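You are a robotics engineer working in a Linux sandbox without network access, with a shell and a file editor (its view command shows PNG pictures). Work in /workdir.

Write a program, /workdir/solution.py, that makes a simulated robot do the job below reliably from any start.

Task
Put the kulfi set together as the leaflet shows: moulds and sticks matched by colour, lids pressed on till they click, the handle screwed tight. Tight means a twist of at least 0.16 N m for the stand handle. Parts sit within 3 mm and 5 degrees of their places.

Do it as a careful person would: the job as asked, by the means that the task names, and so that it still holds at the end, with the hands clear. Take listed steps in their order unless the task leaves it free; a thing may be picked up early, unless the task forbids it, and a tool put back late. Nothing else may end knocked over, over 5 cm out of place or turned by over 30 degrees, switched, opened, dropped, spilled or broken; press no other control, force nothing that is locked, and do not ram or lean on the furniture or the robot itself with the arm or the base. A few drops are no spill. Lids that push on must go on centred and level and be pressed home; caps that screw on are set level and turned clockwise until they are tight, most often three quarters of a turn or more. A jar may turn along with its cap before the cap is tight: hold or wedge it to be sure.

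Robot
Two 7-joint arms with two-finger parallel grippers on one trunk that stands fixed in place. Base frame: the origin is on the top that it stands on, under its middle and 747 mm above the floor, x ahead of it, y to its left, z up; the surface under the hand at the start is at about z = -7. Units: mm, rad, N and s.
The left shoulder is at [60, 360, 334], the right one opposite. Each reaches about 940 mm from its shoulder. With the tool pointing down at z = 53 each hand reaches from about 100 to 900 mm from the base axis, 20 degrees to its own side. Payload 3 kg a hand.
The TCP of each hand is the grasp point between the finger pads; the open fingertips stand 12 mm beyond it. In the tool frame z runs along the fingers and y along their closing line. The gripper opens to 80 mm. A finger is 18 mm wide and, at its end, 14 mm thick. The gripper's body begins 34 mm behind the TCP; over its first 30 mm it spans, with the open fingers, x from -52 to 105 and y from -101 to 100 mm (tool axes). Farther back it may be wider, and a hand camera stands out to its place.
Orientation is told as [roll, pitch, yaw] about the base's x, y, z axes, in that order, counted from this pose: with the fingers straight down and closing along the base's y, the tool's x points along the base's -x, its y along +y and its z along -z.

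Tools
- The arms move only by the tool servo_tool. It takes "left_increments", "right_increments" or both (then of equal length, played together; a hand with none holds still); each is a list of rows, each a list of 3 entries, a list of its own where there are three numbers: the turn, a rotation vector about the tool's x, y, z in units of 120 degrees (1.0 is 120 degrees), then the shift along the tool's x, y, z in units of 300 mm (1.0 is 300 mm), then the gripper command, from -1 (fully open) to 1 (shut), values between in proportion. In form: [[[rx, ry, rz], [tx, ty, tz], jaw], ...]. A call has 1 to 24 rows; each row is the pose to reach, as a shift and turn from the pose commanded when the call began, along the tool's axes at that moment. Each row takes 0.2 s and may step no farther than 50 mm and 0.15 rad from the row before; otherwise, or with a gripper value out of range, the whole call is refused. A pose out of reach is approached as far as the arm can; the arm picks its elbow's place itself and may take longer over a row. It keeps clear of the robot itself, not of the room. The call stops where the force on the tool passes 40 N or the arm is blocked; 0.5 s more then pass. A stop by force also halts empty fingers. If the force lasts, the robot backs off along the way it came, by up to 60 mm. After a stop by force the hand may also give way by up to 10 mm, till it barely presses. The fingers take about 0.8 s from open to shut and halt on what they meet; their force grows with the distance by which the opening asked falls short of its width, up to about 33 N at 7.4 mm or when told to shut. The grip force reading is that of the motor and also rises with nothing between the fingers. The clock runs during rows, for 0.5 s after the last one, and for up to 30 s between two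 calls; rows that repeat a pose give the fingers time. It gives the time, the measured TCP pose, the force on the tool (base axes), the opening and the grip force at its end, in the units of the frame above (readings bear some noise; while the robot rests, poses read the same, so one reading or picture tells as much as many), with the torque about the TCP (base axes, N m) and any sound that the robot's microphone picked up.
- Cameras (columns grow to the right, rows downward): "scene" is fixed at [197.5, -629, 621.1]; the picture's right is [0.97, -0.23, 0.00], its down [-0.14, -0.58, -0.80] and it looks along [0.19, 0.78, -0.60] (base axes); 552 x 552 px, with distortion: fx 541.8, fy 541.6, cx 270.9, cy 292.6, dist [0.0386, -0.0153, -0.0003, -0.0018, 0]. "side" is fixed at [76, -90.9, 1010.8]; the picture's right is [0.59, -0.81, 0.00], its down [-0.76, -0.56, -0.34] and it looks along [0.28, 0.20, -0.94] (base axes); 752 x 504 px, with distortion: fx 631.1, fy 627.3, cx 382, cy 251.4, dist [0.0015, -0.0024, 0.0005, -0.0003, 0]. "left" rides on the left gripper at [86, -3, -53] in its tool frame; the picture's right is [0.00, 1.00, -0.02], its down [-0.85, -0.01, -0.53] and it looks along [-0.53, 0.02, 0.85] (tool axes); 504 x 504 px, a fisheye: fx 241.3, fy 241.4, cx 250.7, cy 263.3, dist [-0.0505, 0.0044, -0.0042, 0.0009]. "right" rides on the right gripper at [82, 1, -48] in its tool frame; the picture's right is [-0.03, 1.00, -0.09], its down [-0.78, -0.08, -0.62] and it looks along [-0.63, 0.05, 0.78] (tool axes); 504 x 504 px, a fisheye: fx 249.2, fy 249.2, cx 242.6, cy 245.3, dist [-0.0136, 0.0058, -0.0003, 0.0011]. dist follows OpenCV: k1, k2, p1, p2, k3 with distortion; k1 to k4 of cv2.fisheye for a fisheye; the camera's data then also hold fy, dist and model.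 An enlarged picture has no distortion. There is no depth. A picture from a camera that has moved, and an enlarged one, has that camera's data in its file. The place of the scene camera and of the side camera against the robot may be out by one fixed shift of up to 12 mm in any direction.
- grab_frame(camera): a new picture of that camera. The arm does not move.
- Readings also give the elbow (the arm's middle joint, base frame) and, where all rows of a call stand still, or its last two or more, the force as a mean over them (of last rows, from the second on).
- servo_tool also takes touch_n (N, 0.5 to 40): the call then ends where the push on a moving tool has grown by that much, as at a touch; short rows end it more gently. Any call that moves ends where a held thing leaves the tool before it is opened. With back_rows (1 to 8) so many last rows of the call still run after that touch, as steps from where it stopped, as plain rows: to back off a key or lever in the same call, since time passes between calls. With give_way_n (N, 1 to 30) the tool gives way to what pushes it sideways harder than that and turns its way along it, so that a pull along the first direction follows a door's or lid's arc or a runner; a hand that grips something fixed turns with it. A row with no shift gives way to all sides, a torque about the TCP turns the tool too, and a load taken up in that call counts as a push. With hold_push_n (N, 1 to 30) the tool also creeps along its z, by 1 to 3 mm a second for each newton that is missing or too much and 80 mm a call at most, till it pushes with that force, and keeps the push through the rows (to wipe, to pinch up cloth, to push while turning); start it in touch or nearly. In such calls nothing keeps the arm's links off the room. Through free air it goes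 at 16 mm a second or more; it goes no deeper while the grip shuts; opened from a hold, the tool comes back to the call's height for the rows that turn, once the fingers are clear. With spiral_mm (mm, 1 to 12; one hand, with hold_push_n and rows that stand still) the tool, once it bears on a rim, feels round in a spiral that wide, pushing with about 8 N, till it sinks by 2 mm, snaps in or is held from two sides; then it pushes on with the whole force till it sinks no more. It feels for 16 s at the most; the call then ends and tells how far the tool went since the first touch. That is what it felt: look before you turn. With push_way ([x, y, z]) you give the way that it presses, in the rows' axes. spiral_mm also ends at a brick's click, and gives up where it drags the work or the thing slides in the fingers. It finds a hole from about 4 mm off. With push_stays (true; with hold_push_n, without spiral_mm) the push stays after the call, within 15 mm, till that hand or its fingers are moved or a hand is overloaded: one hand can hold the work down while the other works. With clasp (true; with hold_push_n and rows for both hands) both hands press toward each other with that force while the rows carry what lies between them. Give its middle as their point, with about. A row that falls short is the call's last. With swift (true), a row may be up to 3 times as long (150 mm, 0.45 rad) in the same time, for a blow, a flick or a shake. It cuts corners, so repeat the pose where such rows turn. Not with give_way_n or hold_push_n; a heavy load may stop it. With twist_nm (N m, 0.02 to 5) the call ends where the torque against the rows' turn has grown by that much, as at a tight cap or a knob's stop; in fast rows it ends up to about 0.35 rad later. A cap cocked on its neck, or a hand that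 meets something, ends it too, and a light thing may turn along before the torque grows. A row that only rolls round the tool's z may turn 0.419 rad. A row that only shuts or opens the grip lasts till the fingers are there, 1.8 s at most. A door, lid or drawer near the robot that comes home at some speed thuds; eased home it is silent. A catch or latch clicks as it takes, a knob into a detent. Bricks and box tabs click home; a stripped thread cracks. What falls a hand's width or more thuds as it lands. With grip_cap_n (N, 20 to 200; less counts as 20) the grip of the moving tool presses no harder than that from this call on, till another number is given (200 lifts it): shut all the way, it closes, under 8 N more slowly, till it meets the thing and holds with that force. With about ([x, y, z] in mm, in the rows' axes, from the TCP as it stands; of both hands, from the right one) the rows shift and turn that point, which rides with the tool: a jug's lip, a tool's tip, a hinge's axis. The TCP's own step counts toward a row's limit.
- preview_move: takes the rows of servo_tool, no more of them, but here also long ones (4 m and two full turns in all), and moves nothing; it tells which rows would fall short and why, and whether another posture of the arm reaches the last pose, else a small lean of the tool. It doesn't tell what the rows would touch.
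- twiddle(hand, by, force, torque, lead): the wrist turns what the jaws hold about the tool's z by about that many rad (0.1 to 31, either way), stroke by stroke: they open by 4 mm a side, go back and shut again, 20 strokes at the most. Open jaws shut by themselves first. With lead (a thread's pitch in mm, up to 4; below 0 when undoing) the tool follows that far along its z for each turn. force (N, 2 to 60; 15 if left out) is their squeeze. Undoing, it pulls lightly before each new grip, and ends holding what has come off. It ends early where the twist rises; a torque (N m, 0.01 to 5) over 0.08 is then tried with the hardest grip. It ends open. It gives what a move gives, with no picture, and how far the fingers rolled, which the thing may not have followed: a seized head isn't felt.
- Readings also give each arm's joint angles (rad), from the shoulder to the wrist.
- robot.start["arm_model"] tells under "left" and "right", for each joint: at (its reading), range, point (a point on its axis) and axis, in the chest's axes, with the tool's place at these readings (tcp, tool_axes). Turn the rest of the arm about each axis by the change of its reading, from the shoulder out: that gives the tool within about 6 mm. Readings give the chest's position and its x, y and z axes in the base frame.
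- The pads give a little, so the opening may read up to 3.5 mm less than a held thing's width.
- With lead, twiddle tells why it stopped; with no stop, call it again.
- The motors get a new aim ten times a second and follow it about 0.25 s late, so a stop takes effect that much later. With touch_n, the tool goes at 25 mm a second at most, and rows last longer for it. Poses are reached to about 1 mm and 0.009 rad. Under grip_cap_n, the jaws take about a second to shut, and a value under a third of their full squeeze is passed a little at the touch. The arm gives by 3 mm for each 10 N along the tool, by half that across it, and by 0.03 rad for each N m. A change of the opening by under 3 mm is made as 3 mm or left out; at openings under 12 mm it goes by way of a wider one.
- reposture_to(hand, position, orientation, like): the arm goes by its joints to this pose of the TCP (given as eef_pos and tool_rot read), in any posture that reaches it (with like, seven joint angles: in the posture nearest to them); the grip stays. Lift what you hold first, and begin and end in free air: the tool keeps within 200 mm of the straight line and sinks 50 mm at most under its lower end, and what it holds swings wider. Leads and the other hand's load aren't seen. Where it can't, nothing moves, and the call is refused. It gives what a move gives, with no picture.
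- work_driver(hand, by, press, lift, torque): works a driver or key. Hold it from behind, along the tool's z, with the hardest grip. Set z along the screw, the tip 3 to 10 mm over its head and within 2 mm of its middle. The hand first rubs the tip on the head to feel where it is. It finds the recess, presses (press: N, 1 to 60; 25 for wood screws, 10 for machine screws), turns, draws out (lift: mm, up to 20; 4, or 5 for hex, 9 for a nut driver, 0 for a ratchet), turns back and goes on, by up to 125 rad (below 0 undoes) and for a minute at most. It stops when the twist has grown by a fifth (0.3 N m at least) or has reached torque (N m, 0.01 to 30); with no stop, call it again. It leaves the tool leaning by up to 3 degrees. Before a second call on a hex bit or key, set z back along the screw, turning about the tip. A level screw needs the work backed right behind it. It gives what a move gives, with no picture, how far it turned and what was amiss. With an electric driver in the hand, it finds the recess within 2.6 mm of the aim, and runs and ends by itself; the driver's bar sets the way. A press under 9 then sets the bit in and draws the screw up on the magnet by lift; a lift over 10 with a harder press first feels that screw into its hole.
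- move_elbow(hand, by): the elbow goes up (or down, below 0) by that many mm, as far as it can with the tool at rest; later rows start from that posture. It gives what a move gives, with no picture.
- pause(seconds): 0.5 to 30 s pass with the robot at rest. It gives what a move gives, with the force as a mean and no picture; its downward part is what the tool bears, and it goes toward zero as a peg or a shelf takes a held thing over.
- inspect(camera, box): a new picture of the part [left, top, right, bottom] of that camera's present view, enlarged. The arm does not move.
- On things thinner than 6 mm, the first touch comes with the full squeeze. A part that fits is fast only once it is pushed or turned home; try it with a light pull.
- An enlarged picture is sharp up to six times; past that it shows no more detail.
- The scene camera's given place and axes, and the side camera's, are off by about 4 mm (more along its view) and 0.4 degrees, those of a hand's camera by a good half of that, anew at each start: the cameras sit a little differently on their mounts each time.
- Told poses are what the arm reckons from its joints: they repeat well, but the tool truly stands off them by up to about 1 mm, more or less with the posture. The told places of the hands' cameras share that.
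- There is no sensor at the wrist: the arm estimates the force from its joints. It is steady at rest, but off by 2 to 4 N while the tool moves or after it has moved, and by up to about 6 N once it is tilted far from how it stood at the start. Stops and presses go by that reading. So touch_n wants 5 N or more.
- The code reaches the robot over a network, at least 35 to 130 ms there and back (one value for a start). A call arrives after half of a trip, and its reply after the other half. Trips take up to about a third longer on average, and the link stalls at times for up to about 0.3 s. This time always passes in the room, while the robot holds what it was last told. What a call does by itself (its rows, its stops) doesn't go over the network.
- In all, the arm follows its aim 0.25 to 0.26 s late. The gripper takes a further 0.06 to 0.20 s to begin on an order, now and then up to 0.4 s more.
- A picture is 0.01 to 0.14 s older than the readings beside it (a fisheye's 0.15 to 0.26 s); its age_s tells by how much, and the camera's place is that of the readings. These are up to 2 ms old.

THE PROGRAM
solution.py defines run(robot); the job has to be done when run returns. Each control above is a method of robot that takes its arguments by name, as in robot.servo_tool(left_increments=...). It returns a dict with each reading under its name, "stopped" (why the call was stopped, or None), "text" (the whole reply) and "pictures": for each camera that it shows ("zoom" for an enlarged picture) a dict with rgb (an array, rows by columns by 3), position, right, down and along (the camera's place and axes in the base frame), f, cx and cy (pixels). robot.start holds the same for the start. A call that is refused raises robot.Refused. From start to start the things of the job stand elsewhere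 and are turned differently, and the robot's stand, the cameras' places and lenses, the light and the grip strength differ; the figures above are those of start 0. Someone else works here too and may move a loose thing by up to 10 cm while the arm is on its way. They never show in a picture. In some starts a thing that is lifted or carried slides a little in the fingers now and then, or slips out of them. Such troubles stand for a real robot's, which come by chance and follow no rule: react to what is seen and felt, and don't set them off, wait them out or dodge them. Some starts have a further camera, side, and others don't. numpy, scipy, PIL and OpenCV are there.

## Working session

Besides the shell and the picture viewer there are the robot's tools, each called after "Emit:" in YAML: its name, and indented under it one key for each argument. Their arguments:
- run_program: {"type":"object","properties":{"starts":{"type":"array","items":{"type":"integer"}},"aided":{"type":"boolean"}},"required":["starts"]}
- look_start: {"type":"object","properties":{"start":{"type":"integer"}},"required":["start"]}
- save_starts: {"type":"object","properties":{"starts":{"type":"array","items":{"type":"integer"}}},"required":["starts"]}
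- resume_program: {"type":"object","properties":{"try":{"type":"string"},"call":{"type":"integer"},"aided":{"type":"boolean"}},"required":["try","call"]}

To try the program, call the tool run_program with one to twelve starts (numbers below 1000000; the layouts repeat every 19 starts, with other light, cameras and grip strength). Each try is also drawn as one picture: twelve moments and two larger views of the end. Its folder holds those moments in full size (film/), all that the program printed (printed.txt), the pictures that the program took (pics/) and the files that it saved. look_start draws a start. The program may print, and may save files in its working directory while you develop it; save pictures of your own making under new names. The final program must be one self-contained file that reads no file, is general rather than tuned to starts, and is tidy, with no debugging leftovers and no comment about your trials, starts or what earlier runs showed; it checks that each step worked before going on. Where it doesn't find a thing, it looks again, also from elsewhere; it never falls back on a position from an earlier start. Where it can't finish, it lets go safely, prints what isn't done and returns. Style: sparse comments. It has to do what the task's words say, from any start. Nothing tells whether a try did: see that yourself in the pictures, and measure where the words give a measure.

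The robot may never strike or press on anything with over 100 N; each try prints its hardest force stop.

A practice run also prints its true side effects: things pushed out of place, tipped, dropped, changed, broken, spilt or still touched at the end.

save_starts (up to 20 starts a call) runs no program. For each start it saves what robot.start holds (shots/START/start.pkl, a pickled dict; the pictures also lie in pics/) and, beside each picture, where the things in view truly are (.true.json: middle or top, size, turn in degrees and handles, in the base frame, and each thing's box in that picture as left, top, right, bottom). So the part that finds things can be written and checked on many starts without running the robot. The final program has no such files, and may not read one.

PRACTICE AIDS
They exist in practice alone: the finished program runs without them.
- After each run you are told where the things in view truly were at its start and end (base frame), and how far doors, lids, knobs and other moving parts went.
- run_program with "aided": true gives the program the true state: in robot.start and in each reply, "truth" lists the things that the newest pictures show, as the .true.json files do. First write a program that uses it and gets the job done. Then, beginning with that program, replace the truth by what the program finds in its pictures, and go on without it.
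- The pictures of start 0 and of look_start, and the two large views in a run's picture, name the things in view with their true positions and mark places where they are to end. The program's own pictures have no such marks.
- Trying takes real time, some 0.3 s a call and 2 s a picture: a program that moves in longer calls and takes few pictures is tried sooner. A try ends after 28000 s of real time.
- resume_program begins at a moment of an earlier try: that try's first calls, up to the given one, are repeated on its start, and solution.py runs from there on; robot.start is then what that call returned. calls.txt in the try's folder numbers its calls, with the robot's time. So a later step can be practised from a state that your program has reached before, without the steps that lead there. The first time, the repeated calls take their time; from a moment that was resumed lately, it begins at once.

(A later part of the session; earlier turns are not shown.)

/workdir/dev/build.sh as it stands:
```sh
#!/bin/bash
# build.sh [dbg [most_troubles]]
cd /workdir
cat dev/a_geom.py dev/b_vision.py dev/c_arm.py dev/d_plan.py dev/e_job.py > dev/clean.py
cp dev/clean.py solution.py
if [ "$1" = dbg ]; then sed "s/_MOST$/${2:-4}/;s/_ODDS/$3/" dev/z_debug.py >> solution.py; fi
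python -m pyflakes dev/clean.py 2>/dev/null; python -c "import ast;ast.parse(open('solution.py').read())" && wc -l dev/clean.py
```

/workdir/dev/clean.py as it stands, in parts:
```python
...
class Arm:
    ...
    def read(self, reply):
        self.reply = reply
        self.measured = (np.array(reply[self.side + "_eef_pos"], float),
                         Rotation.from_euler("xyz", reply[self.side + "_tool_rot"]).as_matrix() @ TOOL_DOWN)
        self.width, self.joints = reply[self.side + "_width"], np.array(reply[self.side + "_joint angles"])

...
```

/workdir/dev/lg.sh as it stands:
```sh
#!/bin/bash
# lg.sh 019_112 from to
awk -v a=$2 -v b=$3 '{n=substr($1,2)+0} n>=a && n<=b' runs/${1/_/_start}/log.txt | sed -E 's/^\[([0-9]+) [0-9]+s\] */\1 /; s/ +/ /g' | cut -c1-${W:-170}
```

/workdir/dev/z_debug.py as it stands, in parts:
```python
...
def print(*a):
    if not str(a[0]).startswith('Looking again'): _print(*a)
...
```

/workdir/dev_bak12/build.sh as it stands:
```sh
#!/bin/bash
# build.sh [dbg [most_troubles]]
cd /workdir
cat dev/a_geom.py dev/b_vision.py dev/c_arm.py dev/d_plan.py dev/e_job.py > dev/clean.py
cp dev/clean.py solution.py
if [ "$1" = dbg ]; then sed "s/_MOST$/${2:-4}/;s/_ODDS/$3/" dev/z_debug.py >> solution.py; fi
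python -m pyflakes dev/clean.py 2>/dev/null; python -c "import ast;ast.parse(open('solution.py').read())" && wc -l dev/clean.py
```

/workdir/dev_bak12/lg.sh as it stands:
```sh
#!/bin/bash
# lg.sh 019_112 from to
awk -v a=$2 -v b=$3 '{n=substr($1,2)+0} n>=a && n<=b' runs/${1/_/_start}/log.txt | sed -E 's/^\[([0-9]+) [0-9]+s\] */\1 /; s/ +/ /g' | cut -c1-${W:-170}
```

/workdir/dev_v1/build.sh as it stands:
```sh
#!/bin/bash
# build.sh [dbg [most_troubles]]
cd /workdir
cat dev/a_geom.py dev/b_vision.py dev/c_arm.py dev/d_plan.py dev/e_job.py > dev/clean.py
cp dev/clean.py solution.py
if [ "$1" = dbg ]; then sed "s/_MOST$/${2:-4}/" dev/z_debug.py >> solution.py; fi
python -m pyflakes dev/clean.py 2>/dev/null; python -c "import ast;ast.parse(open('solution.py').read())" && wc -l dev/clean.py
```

Emit:
run_program:
  starts: [226,245,215,216,217,218,219,220,221,222]
  aided: true

```text
start 226: the program ran to its end; ended at 1763 s after 1064 calls; force stops 0; side effects: none; picture: runs/051_start226/film.png
truly, at the start (base frame, mm): kulfi stand middle [304.0, -117.0, 34.0], turned 75.0 degrees; yellow kulfi mould middle [291.0, -273.0, 37.0], turned 159.0 degrees; yellow kulfi stick middle [462.0, 229.0, 53.0], turned -90.0 degrees; green kulfi mould middle [364.0, -300.0, 37.0], turned -153.0 degrees; green kulfi stick middle [463.0, 144.0, 53.0], turned -90.0 degrees; pink kulfi mould middle [257.0, -437.0, 37.0], turned 64.0 degrees; pink kulfi stick middle [461.0, 271.0, 53.0], turned -90.0 degrees; yellow kulfi mould middle [263.0, -349.0, 37.0], turned 47.0 degrees; yellow kulfi stick middle [462.0, 103.0, 53.0], turned -90.0 degrees; green kulfi mould middle [352.0, -448.0, 37.0], turned 122.0 degrees; green kulfi stick middle [462.0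, 61.0, 53.0], turned -90.0 degrees; pink kulfi mould middle [349.0, -394.0, 37.0], turned 42.0 degrees; pink kulfi stick middle [463.0, 187.0, 53.0], turned -90.0 degrees; stand handle middle [425.0, -399.0, 42.0], turned 139.0 degrees; mould lid middle [409.0, 157.0, 5.0], turned -69.0 degrees; mould lid middle [280.0, 234.0, 5.0], turned 114.0 degrees
truly, at the end (base frame, mm): kulfi stand middle [304.0, -118.0, 34.0], turned 74.0 degrees; yellow kulfi mould middle [320.0, -59.0, 41.0], turned 149.0 degrees; yellow kulfi stick middle [287.0, -177.0, 72.0], turned -114.0 degrees; green kulfi mould middle [347.0, -162.0, 41.0], turned -168.0 degrees; green kulfi stick middle [347.0, -163.0, 72.0], turned -44.0 degrees; pink kulfi mould middle [244.0, -133.0, 41.0], turned -153.0 degrees; pink kulfi stick middle [244.0, -132.0, 72.0], turned 150.0 degrees; yellow kulfi mould middle [287.0, -177.0, 41.0], turned 16.0 degrees; yellow kulfi stick middle [320.0, -59.0, 72.0], turned -105.0 degrees; green kulfi mould middle [261.0, -75.0, 41.0], turned -51.0 degrees; green kulfi stick middle [262.0, -75.0, 72.0], turned -24.0 degrees; pink kulfi mould middle [363.0, -103.0, 41.0], turned 168.0 degrees; pink kulfi stick middle [364.0, -104.0, 72.0], turned -100.0 degrees; stand handle middle [304.0, -118.0, 110.0], turned 64.0 degrees; mould lid middle [244.0, -133.0, 82.0], turned -30.0 degrees; mould lid middle [320.0, -59.0, 82.0], turned 121.0 degrees
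The kulfi set is assembled.
calls 1064 time 1762.7

start 245: the program ran to its end; ended at 2497 s after 1504 calls; force stops 0; side effects: none; picture: runs/051_start245/film.png
truly, at the start (base frame, mm): kulfi stand middle [304.0, -117.0, 34.0], turned 75.0 degrees; yellow kulfi mould middle [291.0, -273.0, 37.0], turned 159.0 degrees; yellow kulfi stick middle [462.0, 229.0, 53.0], turned -90.0 degrees; green kulfi mould middle [364.0, -300.0, 37.0], turned -153.0 degrees; green kulfi stick middle [463.0, 145.0, 53.0], turned -90.0 degrees; pink kulfi mould middle [257.0, -437.0, 37.0], turned 64.0 degrees; pink kulfi stick middle [461.0, 271.0, 53.0], turned -90.0 degrees; yellow kulfi mould middle [263.0, -349.0, 37.0], turned 47.0 degrees; yellow kulfi stick middle [462.0, 103.0, 53.0], turned -90.0 degrees; green kulfi mould middle [353.0, -448.0, 37.0], turned 122.0 degrees; green kulfi stick middle [462.0, 61.0, 53.0], turned -90.0 degrees; pink kulfi mould middle [349.0, -394.0, 37.0], turned 42.0 degrees; pink kulfi stick middle [462.0, 187.0, 53.0], turned -90.0 degrees; stand handle middle [425.0, -399.0, 42.0], turned 139.0 degrees; mould lid middle [409.0, 157.0, 5.0], turned -69.0 degrees; mould lid middle [280.0, 234.0, 5.0], turned 114.0 degrees
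truly, at the end (base frame, mm): kulfi stand middle [304.0, -118.0, 34.0], turned 75.0 degrees; yellow kulfi mould middle [289.0, -177.0, 41.0], turned 92.0 degrees; yellow kulfi stick middle [330.0, -111.0, 52.0], turned 155.0 degrees; green kulfi mould middle [261.0, -75.0, 41.0], turned -64.0 degrees; green kulfi stick middle [261.0, -76.0, 72.0], turned 127.0 degrees; pink kulfi mould middle [245.0, -134.0, 41.0], turned -156.0 degrees; pink kulfi stick middle [246.0, -134.0, 72.0], turned 164.0 degrees; yellow kulfi mould middle [320.0, -59.0, 41.0], turned -166.0 degrees; yellow kulfi stick middle [320.0, -59.0, 72.0], turned -120.0 degrees; green kulfi mould middle [348.0, -160.0, 41.0], turned 174.0 degrees; green kulfi stick middle [347.0, -160.0, 72.0], turned -156.0 degrees; pink kulfi mould middle [364.0, -102.0, 41.0], turned -8.0 degrees; pink kulfi stick middle [363.0, -101.0, 72.0], turned -56.0 degrees; stand handle middle [304.0, -118.0, 110.0], turned -74.0 degrees; mould lid middle [245.0, -134.0, 82.0], turned 81.0 degrees; mould lid middle [348.0, -160.0, 82.0], turned 21.0 degrees
Not done: yellow stick.
calls 1504 time 2496.9

start 215: the program ran to its end; ended at 1972 s after 1172 calls; force stops 1, the hardest at 40 N; side effects: none; picture: runs/051_start215/film.png
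truly, at the start (base frame, mm): kulfi stand middle [358.0, -22.0, 37.0], turned -97.0 degrees; yellow kulfi mould middle [274.0, -391.0, 40.0], turned 89.0 degrees; yellow kulfi stick middle [463.0, 355.0, 58.0], turned -86.0 degrees; green kulfi mould middle [342.0, -410.0, 40.0], turned 87.0 degrees; green kulfi stick middle [470.0, 262.0, 58.0], turned -86.0 degrees; pink kulfi mould middle [297.0, -217.0, 40.0], turned 127.0 degrees; pink kulfi stick middle [460.0, 402.0, 58.0], turned -86.0 degrees; yellow kulfi mould middle [362.0, -193.0, 40.0], turned -107.0 degrees; yellow kulfi stick middle [473.0, 215.0, 58.0], turned -86.0 degrees; green kulfi mould middle [258.0, -327.0, 40.0], turned -10.0 degrees; green kulfi stick middle [476.0, 168.0, 58.0], turned -86.0 degrees; pink kulfi mould middle [331.0, -278.0, 40.0], turned -117.0 degrees; pink kulfi stick middle [467.0, 309.0, 58.0], turned -86.0 degrees; stand handle middle [455.0, -342.0, 45.0], turned -118.0 degrees; mould lid middle [377.0, 276.0, 4.0], turned -3.0 degrees; mould lid middle [249.0, 353.0, 4.0], turned -169.0 degrees
truly, at the end (base frame, mm): kulfi stand middle [358.0, -20.0, 37.0], turned -97.0 degrees; yellow kulfi mould middle [350.0, -88.0, 44.0], turned 83.0 degrees; yellow kulfi stick middle [367.0, 47.0, 79.0], turned -138.0 degrees; green kulfi mould middle [304.0, 20.0, 44.0], turned -68.0 degrees; green kulfi stick middle [305.0, 20.0, 79.0], turned 98.0 degrees; pink kulfi mould middle [295.0, -47.0, 44.0], turned -60.0 degrees; pink kulfi stick middle [295.0, -48.0, 79.0], turned 98.0 degrees; yellow kulfi mould middle [367.0, 47.0, 44.0], turned -84.0 degrees; yellow kulfi stick middle [350.0, -88.0, 79.0], turned -110.0 degrees; green kulfi mould middle [411.0,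 -62.0, 44.0], turned 19.0 degrees; green kulfi stick middle [412.0, -62.0, 79.0], turned -113.0 degrees; pink kulfi mould middle [421.0, 6.0, 44.0], turned -155.0 degrees; pink kulfi stick middle [421.0, 7.0, 79.0], turned -51.0 degrees; stand handle middle [358.0, -20.0, 121.0], turned 126.0 degrees; mould lid middle [411.0, -62.0, 90.0], turned -56.0 degrees; mould lid middle [304.0, 20.0, 90.0], turned 131.0 degrees
The kulfi set is assembled.
calls 1172 time 1972.2

start 216: the program ran to its end; ended at 2330 s after 1359 calls; force stops 0; side effects: none; picture: runs/051_start216/film.png
truly, at the start (base frame, mm): kulfi stand middle [386.0, 187.0, 43.0], turned -101.0 degrees; yellow kulfi mould middle [391.0, 540.0, 46.0], turned 178.0 degrees; yellow kulfi stick middle [455.0, -30.0, 63.0], turned -92.0 degrees; green kulfi mould middle [373.0, 349.0, 46.0], turned 119.0 degrees; green kulfi stick middle [450.0, -121.0, 63.0], turned -92.0 degrees; pink kulfi mould middle [417.0, 451.0, 46.0], turned -107.0 degrees; pink kulfi stick middle [456.0, 15.0, 63.0], turned -92.0 degrees; yellow kulfi mould middle [293.0, 344.0, 46.0], turned -110.0 degrees; yellow kulfi stick middle [449.0, -166.0, 63.0], turned -92.0 degrees; green kulfi mould middle [309.0, 412.0, 46.0], turned -69.0 degrees; green kulfi stick middle [447.0, -213.0, 63.0], turned -92.0 degrees; pink kulfi mould middle [317.0, 552.0, 46.0], turned -89.0 degrees; pink kulfi stick middle [453.0, -74.0, 63.0], turned -92.0 degrees; stand handle middle [460.0, 393.0, 51.0], turned -85.0 degrees; mould lid middle [390.0, -85.0, 11.0], turned -65.0 degrees; mould lid middle [252.0, 4.0, 11.0], turned -39.0 degrees
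truly, at the end (base frame, mm): kulfi stand middle [267.0, 187.0, 43.0], turned -102.0 degrees; yellow kulfi mould middle [255.0, 121.0, 50.0], turned 6.0 degrees; yellow kulfi stick middle [255.0, 121.0, 84.0], turned -112.0 degrees; green kulfi mould middle [317.0, 142.0, 50.0], turned 36.0 degrees; green kulfi stick middle [318.0, 142.0, 84.0], turned -118.0 degrees; pink kulfi mould middle [330.0, 208.0, 50.0], turned -145.0 degrees; pink kulfi stick middle [203.0, 165.0, 84.0], turned 30.0 degrees; yellow kulfi mould middle [281.0, 252.0, 50.0], turned -37.0 degrees; yellow kulfi stick middle [281.0, 252.0, 84.0], turned -78.0 degrees; green kulfi mould middle [217.0, 231.0, 50.0], turned -150.0 degrees; green kulfi stick middle [217.0, 230.0, 84.0], turned -30.0 degrees; pink kulfi mould middle [203.0, 166.0, 50.0], turned 98.0 degrees; pink kulfi stick middle [331.0, 209.0, 84.0], turned -72.0 degrees; stand handle middle [267.0, 187.0, 125.0], turned -151.0 degrees; mould lid middle [203.0, 166.0, 94.0], turned -73.0 degrees; mould lid middle [330.0, 208.0, 94.0], turned 122.0 degrees
The kulfi set is assembled.
calls 1359 time 2330.2

start 217: the program ran to its end; ended at 2022 s after 1121 calls; force stops 0; side effects: none; picture: runs/051_start217/film.png
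truly, at the start (base frame, mm): kulfi stand middle [338.0, 164.0, 43.0], turned -103.0 degrees; yellow kulfi mould middle [372.0, 440.0, 46.0], turned -113.0 degrees; yellow kulfi stick middle [458.0, -45.0, 63.0], turned -89.0 degrees; green kulfi mould middle [304.0, 569.0, 46.0], turned 165.0 degrees; green kulfi stick middle [456.0, -135.0, 63.0], turned -89.0 degrees; pink kulfi mould middle [430.0, 520.0, 46.0], turned -21.0 degrees; pink kulfi stick middle [456.0, 0.0, 63.0], turned -89.0 degrees; yellow kulfi mould middle [305.0, 467.0, 46.0], turned 15.0 degrees; yellow kulfi stick middle [459.0, -181.0, 63.0], turned -89.0 degrees; green kulfi mould middle [360.0, 351.0, 46.0], turned 44.0 degrees; green kulfi stick middle [460.0, -227.0, 63.0], turned -89.0 degrees; pink kulfi mould middle [264.0, 362.0, 46.0], turned 76.0 degrees; pink kulfi stick middle [457.0, -88.0, 63.0], turned -89.0 degrees; stand handle middle [456.0, 379.0, 51.0], turned 148.0 degrees; mould lid middle [360.0, -95.0, 11.0], turned 160.0 degrees; mould lid middle [250.0, -32.0, 11.0], turned -68.0 degrees
truly, at the end (base frame, mm): kulfi stand middle [376.0, 165.0, 43.0], turned -104.0 degrees; yellow kulfi mould middle [361.0, 101.0, 50.0], turned 172.0 degrees; yellow kulfi stick middle [362.0, 100.0, 84.0], turned -105.0 degrees; green kulfi mould middle [425.0, 119.0, 50.0], turned 18.0 degrees; green kulfi stick middle [328.0, 211.0, 84.0], turned -45.0 degrees; pink kulfi mould middle [439.0, 183.0, 50.0], turned -73.0 degrees; pink kulfi stick middle [313.0, 146.0, 84.0], turned -1.0 degrees; yellow kulfi mould middle [392.0, 229.0, 50.0], turned -8.0 degrees; yellow kulfi stick middle [393.0, 229.0, 84.0], turned -90.0 degrees; green kulfi mould middle [328.0, 210.0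, 50.0], turned -15.0 degrees; green kulfi stick middle [425.0, 119.0, 84.0], turned -105.0 degrees; pink kulfi mould middle [313.0, 147.0, 50.0], turned -14.0 degrees; pink kulfi stick middle [439.0, 184.0, 84.0], turned -75.0 degrees; stand handle middle [376.0, 165.0, 125.0], turned 100.0 degrees; mould lid middle [439.0, 183.0, 94.0], turned 175.0 degrees; mould lid middle [392.0, 229.0, 94.0], turned -83.0 degrees
The kulfi set is assembled.
calls 1120 time 2022.1

start 218: the program ran to its end; ended at 2614 s after 1484 calls; force stops 0; side effects: none; picture: runs/051_start218/film.png
truly, at the start (base frame, mm): kulfi stand middle [363.0, 182.0, 43.0], turned -85.0 degrees; yellow kulfi mould middle [400.0, 576.0, 46.0], turned 39.0 degrees; yellow kulfi stick middle [443.0, -37.0, 63.0], turned -88.0 degrees; green kulfi mould middle [272.0, 498.0, 46.0], turned -31.0 degrees; green kulfi stick middle [449.0, -127.0, 63.0], turned -88.0 degrees; pink kulfi mould middle [303.0, 571.0, 46.0], turned -135.0 degrees; pink kulfi stick middle [442.0, 7.0, 63.0], turned -88.0 degrees; yellow kulfi mould middle [284.0, 383.0, 46.0], turned 90.0 degrees; yellow kulfi stick middle [448.0, -171.0, 63.0], turned -88.0 degrees; green kulfi mould middle [373.0, 458.0, 46.0], turned 114.0 degrees; green kulfi stick middle [452.0, -217.0, 63.0], turned -88.0 degrees; pink kulfi mould middle [367.0, 389.0, 46.0], turned -138.0 degrees; pink kulfi stick middle [446.0, -80.0, 63.0], turned -88.0 degrees; stand handle middle [471.0, 406.0, 51.0], turned -96.0 degrees; mould lid middle [350.0, -121.0, 12.0], turned -9.0 degrees; mould lid middle [243.0, -5.0, 12.0], turned 104.0 degrees
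truly, at the end (base frame, mm): kulfi stand middle [360.0, 184.0, 43.0], turned -86.0 degrees; yellow kulfi mould middle [356.0, 249.0, 50.0], turned 79.0 degrees; yellow kulfi stick middle [356.0, 249.0, 84.0], turned -69.0 degrees; green kulfi mould middle [301.0, 212.0, 50.0], turned 12.0 degrees; green kulfi stick middle [371.0, 150.0, 62.0], turned -115.0 degrees; pink kulfi mould middle [415.0, 221.0, 50.0], turned -178.0 degrees; pink kulfi stick middle [416.0, 220.0, 84.0], turned -37.0 degrees; yellow kulfi mould middle [364.0, 119.0, 50.0], turned 37.0 degrees; yellow kulfi stick middle [365.0, 119.0, 84.0], turned -95.0 degrees; green kulfi mould middle [419.0, 155.0, 50.0], turned 7.0 degrees; green kulfi stick middle [419.0, 156.0, 84.0], turned -93.0 degrees; pink kulfi mould middle [306.0, 148.0, 50.0], turned 116.0 degrees; pink kulfi stick middle [307.0, 149.0, 84.0], turned 60.0 degrees; stand handle middle [360.0, 184.0, 124.0], turned -44.0 degrees; mould lid middle [415.0, 221.0, 94.0], turned 29.0 degrees; mould lid middle [356.0, 249.0, 94.0], turned 110.0 degrees
Not done: green stick.
calls 1484 time 2614.3

start 219: the program ran to its end; ended at 2240 s after 1305 calls; force stops 0; side effects: none; picture: runs/051_start219/film.png
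truly, at the start (base frame, mm): kulfi stand middle [319.0, 206.0, 42.0], turned -100.0 degrees; yellow kulfi mould middle [218.0, 426.0, 45.0], turned -51.0 degrees; yellow kulfi stick middle [461.0, 3.0, 63.0], turned -88.0 degrees; green kulfi mould middle [240.0, 594.0, 45.0], turned 37.0 degrees; green kulfi stick middle [464.0, -92.0, 63.0], turned -88.0 degrees; pink kulfi mould middle [310.0, 519.0, 45.0], turned 117.0 degrees; pink kulfi stick middle [459.0, 50.0, 63.0], turned -88.0 degrees; yellow kulfi mould middle [297.0, 449.0, 45.0], turned -11.0 degrees; yellow kulfi stick middle [466.0, -139.0, 63.0], turned -88.0 degrees; green kulfi mould middle [219.0, 529.0, 45.0], turned 75.0 degrees; green kulfi stick middle [468.0, -186.0, 63.0], turned -88.0 degrees; pink kulfi mould middle [326.0, 592.0, 45.0], turned -72.0 degrees; pink kulfi stick middle [462.0, -44.0, 63.0], turned -88.0 degrees; stand handle middle [411.0, 473.0, 50.0], turned -106.0 degrees; mould lid middle [329.0, -63.0, 9.0], turned 37.0 degrees; mould lid middle [239.0, 2.0, 9.0], turned 152.0 degrees
truly, at the end (base frame, mm): kulfi stand middle [319.0, 206.0, 42.0], turned -100.0 degrees; yellow kulfi mould middle [307.0, 137.0, 49.0], turned -118.0 degrees; yellow kulfi stick middle [330.0, 274.0, 84.0], turned -74.0 degrees; green kulfi mould middle [372.0, 162.0, 49.0], turned -97.0 degrees; green kulfi stick middle [372.0, 162.0, 84.0], turned 5.0 degrees; pink kulfi mould middle [254.0, 181.0, 49.0], turned -34.0 degrees; pink kulfi stick middle [383.0, 231.0, 85.0], turned 125.0 degrees; yellow kulfi mould middle [330.0, 273.0, 49.0], turned 50.0 degrees; yellow kulfi stick middle [307.0, 137.0, 84.0], turned -105.0 degrees; green kulfi mould middle [267.0, 249.0,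 49.0], turned 21.0 degrees; green kulfi stick middle [267.0, 249.0, 84.0], turned -9.0 degrees; pink kulfi mould middle [383.0, 231.0, 49.0], turned -169.0 degrees; pink kulfi stick middle [255.0, 180.0, 84.0], turned 91.0 degrees; stand handle middle [319.0, 206.0, 127.0], turned -95.0 degrees; mould lid middle [330.0, 273.0, 95.0], turned 40.0 degrees; mould lid middle [267.0, 249.0, 95.0], turned -173.0 degrees
The kulfi set is assembled.
calls 1305 time 2240.3

start 220: the program ran to its end; ended at 1570 s after 974 calls; force stops 1, the hardest at 40 N; side effects: none; picture: runs/051_start220/film.png
truly, at the start (base frame, mm): kulfi stand middle [353.0, 92.0, 41.0], turned -71.0 degrees; yellow kulfi mould middle [311.0, 350.0, 44.0], turned 109.0 degrees; yellow kulfi stick middle [436.0, -124.0, 61.0], turned -93.0 degrees; green kulfi mould middle [338.0, 292.0, 44.0], turned -8.0 degrees; green kulfi stick middle [432.0, -216.0, 61.0], turned -93.0 degrees; pink kulfi mould middle [251.0, 297.0, 44.0], turned -101.0 degrees; pink kulfi stick middle [438.0, -79.0, 61.0], turned -93.0 degrees; yellow kulfi mould middle [226.0, 379.0, 44.0], turned -25.0 degrees; yellow kulfi stick middle [430.0, -262.0, 61.0], turned -93.0 degrees; green kulfi mould middle [378.0, 443.0, 44.0], turned -98.0 degrees; green kulfi stick middle [428.0, -308.0, 61.0], turned -93.0 degrees; pink kulfi mould middle [255.0, 487.0, 44.0], turned 119.0 degrees; pink kulfi stick middle [434.0, -170.0, 61.0], turned -93.0 degrees; stand handle middle [458.0, 304.0, 49.0], turned -171.0 degrees; mould lid middle [356.0, -162.0, 9.0], turned -167.0 degrees; mould lid middle [234.0, -90.0, 9.0], turned 134.0 degrees
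truly, at the end (base frame, mm): kulfi stand middle [353.0, 92.0, 41.0], turned -71.0 degrees; yellow kulfi mould middle [333.0, 156.0, 48.0], turned 169.0 degrees; yellow kulfi stick middle [374.0, 28.0, 82.0], turned -81.0 degrees; green kulfi mould middle [287.0, 106.0, 48.0], turned -45.0 degrees; green kulfi stick middle [287.0, 106.0, 82.0], turned -84.0 degrees; pink kulfi mould middle [397.0, 142.0, 48.0], turned 11.0 degrees; pink kulfi stick middle [396.0, 142.0, 82.0], turned -57.0 degrees; yellow kulfi mould middle [374.0, 28.0, 48.0], turned -132.0 degrees; yellow kulfi stick middle [332.0, 156.0, 82.0], turned -67.0 degrees; green kulfi mould middle [419.0, 79.0, 48.0], turned -82.0 degrees; green kulfi stick middle [419.0, 79.0, 82.0], turned -73.0 degrees; pink kulfi mould middle [309.0, 42.0, 48.0], turned 6.0 degrees; pink kulfi stick middle [308.0, 42.0, 82.0], turned -14.0 degrees; stand handle middle [353.0, 92.0, 123.0], turned -42.0 degrees; mould lid middle [397.0, 142.0, 93.0], turned -94.0 degrees; mould lid middle [419.0, 79.0, 93.0], turned 157.0 degrees
The kulfi set is assembled.
calls 974 time 1569.6

start 221: the program ran to its end; ended at 2572 s after 1461 calls; force stops 1, the hardest at 40 N; side effects: none; picture: runs/051_start221/film.png
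truly, at the start (base frame, mm): kulfi stand middle [386.0, 130.0, 34.0], turned -89.0 degrees; yellow kulfi mould middle [371.0, -29.0, 37.0], turned 92.0 degrees; yellow kulfi stick middle [539.0, 465.0, 52.0], turned -100.0 degrees; green kulfi mould middle [368.0, -218.0, 37.0], turned 99.0 degrees; green kulfi stick middle [525.0, 385.0, 52.0], turned -100.0 degrees; pink kulfi mould middle [276.0, -210.0, 37.0], turned 48.0 degrees; pink kulfi stick middle [546.0, 506.0, 52.0], turned -100.0 degrees; yellow kulfi mould middle [289.0, -37.0, 37.0], turned -145.0 degrees; yellow kulfi stick middle [519.0, 344.0, 52.0], turned -100.0 degrees; green kulfi mould middle [345.0, -136.0, 37.0], turned -163.0 degrees; green kulfi stick middle [512.0, 304.0, 52.0], turned -100.0 degrees; pink kulfi mould middle [283.0, -136.0, 37.0], turned -43.0 degrees; pink kulfi stick middle [533.0, 424.0, 52.0], turned -100.0 degrees; stand handle middle [432.0, -182.0, 42.0], turned -148.0 degrees; mould lid middle [439.0, 401.0, 5.0], turned -38.0 degrees; mould lid middle [377.0, 519.0, 5.0], turned -109.0 degrees
truly, at the end (base frame, mm): kulfi stand middle [386.0, 130.0, 34.0], turned -91.0 degrees; yellow kulfi mould middle [387.0, 190.0, 40.0], turned 99.0 degrees; yellow kulfi stick middle [385.0, 70.0, 70.0], turned -102.0 degrees; green kulfi mould middle [437.0, 99.0, 40.0], turned -35.0 degrees; green kulfi stick middle [437.0, 100.0, 70.0], turned -90.0 degrees; pink kulfi mould middle [333.0, 101.0, 40.0], turned 176.0 degrees; pink kulfi stick middle [334.0, 101.0, 70.0], turned 120.0 degrees; yellow kulfi mould middle [384.0, 71.0, 40.0], turned -130.0 degrees; yellow kulfi stick middle [387.0, 190.0, 70.0], turned -42.0 degrees; green kulfi mould middle [334.0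, 160.0, 40.0], turned -117.0 degrees; green kulfi stick middle [334.0, 160.0, 70.0], turned 47.0 degrees; pink kulfi mould middle [437.0, 159.0, 40.0], turned -89.0 degrees; pink kulfi stick middle [542.0, 247.0, 5.0], turned -173.0 degrees; stand handle middle [386.0, 130.0, 107.0], turned -11.0 degrees; mould lid middle [334.0, 160.0, 80.0], turned -80.0 degrees; mould lid middle [437.0, 99.0, 80.0], turned 161.0 degrees
Not done: pink stick.
calls 1461 time 2571.7

start 222: the program ran to its end; ended at 2191 s after 1245 calls; force stops 0; side effects: none; picture: runs/051_start222/film.png
truly, at the start (base frame, mm): kulfi stand middle [313.0, 197.0, 39.0], turned -79.0 degrees; yellow kulfi mould middle [312.0, 465.0, 42.0], turned 65.0 degrees; yellow kulfi stick middle [459.0, -6.0, 60.0], turned -85.0 degrees; green kulfi mould middle [233.0, 471.0, 42.0], turned 11.0 degrees; green kulfi stick middle [468.0, -99.0, 60.0], turned -85.0 degrees; pink kulfi mould middle [214.0, 390.0, 42.0], turned -171.0 degrees; pink kulfi stick middle [454.0, 41.0, 60.0], turned -85.0 degrees; yellow kulfi mould middle [303.0, 389.0, 42.0], turned -49.0 degrees; yellow kulfi stick middle [472.0, -146.0, 60.0], turned -85.0 degrees; green kulfi mould middle [217.0, 572.0, 42.0], turned -19.0 degrees; green kulfi stick middle [477.0, -193.0, 60.0], turned -85.0 degrees; pink kulfi mould middle [284.0, 564.0, 42.0], turned 116.0 degrees; pink kulfi stick middle [463.0, -53.0, 60.0], turned -85.0 degrees; stand handle middle [411.0, 466.0, 48.0], turned 132.0 degrees; mould lid middle [379.0, -77.0, 7.0], turned 51.0 degrees; mould lid middle [252.0, 15.0, 7.0], turned -73.0 degrees
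truly, at the end (base frame, mm): kulfi stand middle [313.0, 198.0, 39.0], turned -81.0 degrees; yellow kulfi mould middle [325.0, 130.0, 47.0], turned 5.0 degrees; yellow kulfi stick middle [325.0, 130.0, 82.0], turned -157.0 degrees; green kulfi mould middle [249.0, 221.0, 47.0], turned -163.0 degrees; green kulfi stick middle [378.0, 173.0, 82.0], turned -38.0 degrees; pink kulfi mould middle [260.0, 155.0, 47.0], turned 84.0 degrees; pink kulfi stick middle [365.0, 241.0, 82.0], turned -64.0 degrees; yellow kulfi mould middle [302.0, 264.0, 47.0], turned 19.0 degrees; yellow kulfi stick middle [302.0, 265.0, 82.0], turned -68.0 degrees; green kulfi mould middle [377.0, 173.0, 47.0], turned -20.0 degrees; green kulfi stick middle [250.0, 221.0, 82.0], turned 23.0 degrees; pink kulfi mould middle [365.0, 242.0, 47.0], turned 69.0 degrees; pink kulfi stick middle [260.0, 155.0, 82.0], turned 53.0 degrees; stand handle middle [313.0, 198.0, 124.0], turned 10.0 degrees; mould lid middle [302.0, 264.0, 92.0], turned 157.0 degrees; mould lid middle [365.0, 242.0, 92.0], turned -68.0 degrees
The kulfi set is assembled.
calls 1245 time 2191.3
```

```bash
cd /workdir; for s in 245 218 221; do echo "== $s"; grep -E "DROP|TROUBLE|stopped in|STAGE|NUDGE" runs/051_start$s/log.txt | cut -c1-150 | awk '{k=$0; sub(/^\[[0-9]+ [0-9]+s\] */,"",k); if(k!=p) print; p=k}' | head -16; done; for s in 215 220; do echo "== $s"; grep -E -B4 -A2 "stopped in" runs/051_start$s/log.txt | cut -c1-190; done; grep -c reposture runs/051_start{226,245,215}/calls.txt
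```

```text
== 245
[294 533s] DROP pink mould [ 349.8 -393.9  248.8]
[296 538s] TROUBLE the pink mould slipped out of the fingers
[596 1026s] DROP white lid [408.7 157.9 204.3]
[598 1033s] TROUBLE the white lid slipped out of the fingers
[700 1224s]  STAGE white lid [352.   69.9  -5.7] q [0.9, 0.24, 0.07, 2.33, -0.03, 0.58, 0.21]
[772 1344s]  STAGE white lid [308.  127.9  -5.7] q [0.32, 0.16, 0.37, 2.48, 0.05, 1.13, 0.15]
[854 1473s]  STAGE white lid [284.  103.9  -5.7] q [0.36, 0.15, 0.47, 2.47, -0.04, 1.16, 0.09]
[958 1644s] DROP yellow stick [ 324.  -148.4  268.3]
[960 1646s] TROUBLE the yellow stick slipped out of the fingers
[1193 2023s] TROUBLE no further stick is to be seen
== 218
[151 217s] DROP blue handle [361.9 182.6 189.6]
[261 513s] DROP yellow mould [400.9 576.9 124.9]
[263 520s] TROUBLE the yellow mould slipped out of the fingers
[562 1027s] DROP white lid [259.6 -91.1 223.7]
[564 1032s] TROUBLE the white lid slipped out of the fingers
[1024 1853s] DROP green stick [ 447.8 -126.   292. ]
[1026 1859s] TROUBLE the green stick slipped out of the fingers
[1175 2107s] TROUBLE no further stick is to be seen
== 221
[143 195s] DROP blue handle [ 432.4 -181.9  116. ]
[145 200s] TROUBLE the blue handle slipped out of the fingers
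[233 344s]  STAGE blue handle [386.  262.1  -4. ] q [-0.3, 0.29, -0.02, 2.65, 1.24, 1.54, 0.19]
[560 965s] DROP white lid [438.9 400.9 200.3]
[562 969s] TROUBLE the white lid slipped out of the fingers
[765 1297s]  STAGE white lid [402.  -53.9  -4. ] q [0.46, 0.42, 0.43, 2.11, -0.23, 0.87, 0.13]
[937 1615s]  STAGE white lid [ 448.  -197.9   -4. ] q [0.32, 0.34, 0.05, 2.62, -0.1, 0.18, 0.08]
[958 1637s]   !! servo_tool stopped in row 8 (right hand): the force on the tool passed its limit at 40 N (the readings are from after the stop) []
[1168 1955s] DROP pink stick [530.3 422.1 261.8]
[1170 1965s] TROUBLE the pink stick slipped out of the fingers
[1230 2063s] TROUBLE no stick can be reached
== 215
[152 205s]   fit locate_held blue handle q0.68 d[-0. -0.  0.] tilt0.1/0.1 err[-0.4 -0.1  0.5] tt0
[153 205s]   fit locate_stand stand q0.98 d[0.  0.7 0. ] yaw-0.0 err[ 0.4 -0.2] tt0
[153 205s] DROP blue handle [359.  -22.8 189.1]
[156 209s]   feel 6 touch left over [-0.5  0.5 36.1] F [0.4 0.2 1.1]
[157 210s]   !! servo_tool stopped in row 1 (right hand): the force on the tool passed its limit at 40 N (the readings are from after the stop) []
[157 210s] TROUBLE the blue handle slipped out of the fingers
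[191 247s]   refined blue handle 6
== 220
[574 940s]   fit locate white lid q0.96 d[-0.6  0.1  0.8] tilt0.0/0.0
[574 940s]   fit locate white lid q0.95 d[-0. -0.  0.] tilt0.0/0.0
[578 947s]   fit locate white lid q0.97 d[ 0.8 -0.4 -0.4] tilt0.0/0.1
[578 947s]   fit locate white lid q0.97 d[ 0.  0. -0.] tilt0.0/0.1
[580 950s]   !! servo_tool stopped in row 8 (right hand): the force on the tool passed its limit at 40 N (the readings are from after the stop) []
[580 950s]   feel 6 touch left over [-0.8 -0.3  2.9] F [-0.1  0.1 -0.9]
[582 952s]   width 14.3 q [0.72, 0.41, 0.35, 2.62, -0.79, 0.2, 0.78]
runs/051_start226/calls.txt:2
runs/051_start245/calls.txt:2
runs/051_start215/calls.txt:0
```

```bash
cd /workdir && python - <<'E'
import glob,re,os,collections
n=0;C=collections.Counter()
for run in sorted(glob.glob('runs/*')):
    b=run[5:8]
    if b not in ('019','021','026','027','028','032','035','036','045'): continue
    f=run+'/log.txt' if os.path.exists(run+'/log.txt') else run+'/printed.txt'
    if not os.path.exists(f): continue
    L=open(f).read().split('\n'); n+=1
    ev=[]
    for i,l in enumerate(L):
        if 'slipped out' in l and ('TROUBLE' in l or 'Looking' in l):
            k=re.search(r'(handle|mould|lid|stick)',l).group(1); C[k]+=1
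            prev=[x for x in L[:i] if '!!' not in x][-1] if 'log' in f else ''
            m=re.match(r'\[(\d+) (\d+)s',l); m0=re.match(r'\[(\d+) (\d+)s\] *(\S+)',prev)
            ev.append(k+(f'@{m.group(1)}(+{int(m.group(1))-int(m0.group(1))} after {m0.group(3)})' if m and m0 else ''))
    if ev: print(run[5:],*ev)
print(n,C)
E
```

```text
019_start113 lid@547(+3 after width) stick@716(+1 after width)
019_start115 stick@823(+1 after width) stick@931(+1 after width)
019_start117 lid@505(+3 after width)
019_start122 mould@360(+1 after width)
021_start134 lid@794(+3 after width)
021_start135 mould@400(+2 after width)
021_start138 stick@794(+1 after width)
021_start139 mould@359(+2 after width)
026_start150 lid@654(+3 after width)
026_start158 mould@255(+1 after width) lid@659(+3 after width)
026_start159 handle@140(+1 after width)
027_start160 stick@768(+1 after width)
027_start161 lid@610(+3 after width)
035_start181 stick@791(+1 after width)
036_start1012 lid
036_start1014 stick
036_start1017 handle
045_start189 lid@547(+3 after width)
045_start191 lid@579(+4 after width)
045_start192 mould@214(+3 after width)
90 Counter({'lid': 9, 'stick': 7, 'mould': 5, 'handle': 2})
```

```bash
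cd /workdir && dev/lg.sh 051_221 940 966; dev/build.sh && cp solution.py final_v3.py && python -m pyflakes solution.py 2>&1 | head
```

```text
940 fit locate_held white lid q0.77 d[-0.1 -0. 0. ] tilt0.1/0.4 err[-0. 0.4 -0. ] tt0
942 feel 6 touch left over [ 0.5 -0.1 13.6] F [ 3. -0.4 2.8]
945 PLAN white lid [ 448.6 -198.1 1.7] az1.00 right lean0 w13.9 cost0.6/0.0 cpu0
952 fit locate white lid q0.95 d[-1.4 -0.1 -4.1] tilt0.0/0.0 err[ 0.2 0.9 -0. ] tt0
952 fit locate white lid q0.95 d[ 0. 0. -0.] tilt0.0/0.0 err[ 0.2 0.9 -0.1] tt0
956 fit locate white lid q0.96 d[0.1 0.1 0.2] tilt0.0/0.0 err[0.3 1. 0.1] tt0
956 fit locate white lid q0.96 d[-0. -0. 0.] tilt0.0/0.0 err[0.3 1. 0.1] tt0
958 !! servo_tool stopped in row 8 (right hand): the force on the tool passed its limit at 40 N (the readings are from after the stop) []
958 feel 6 touch left over [ 0.3 -0.5 2.7] F [1.7 0.7 1.8]
960 width 12.7 q [0.33, 0.38, 0.04, 2.62, -0.11, 0.14, 0.08]
2076 dev/clean.py
python3.13: No module named pyflakes
```

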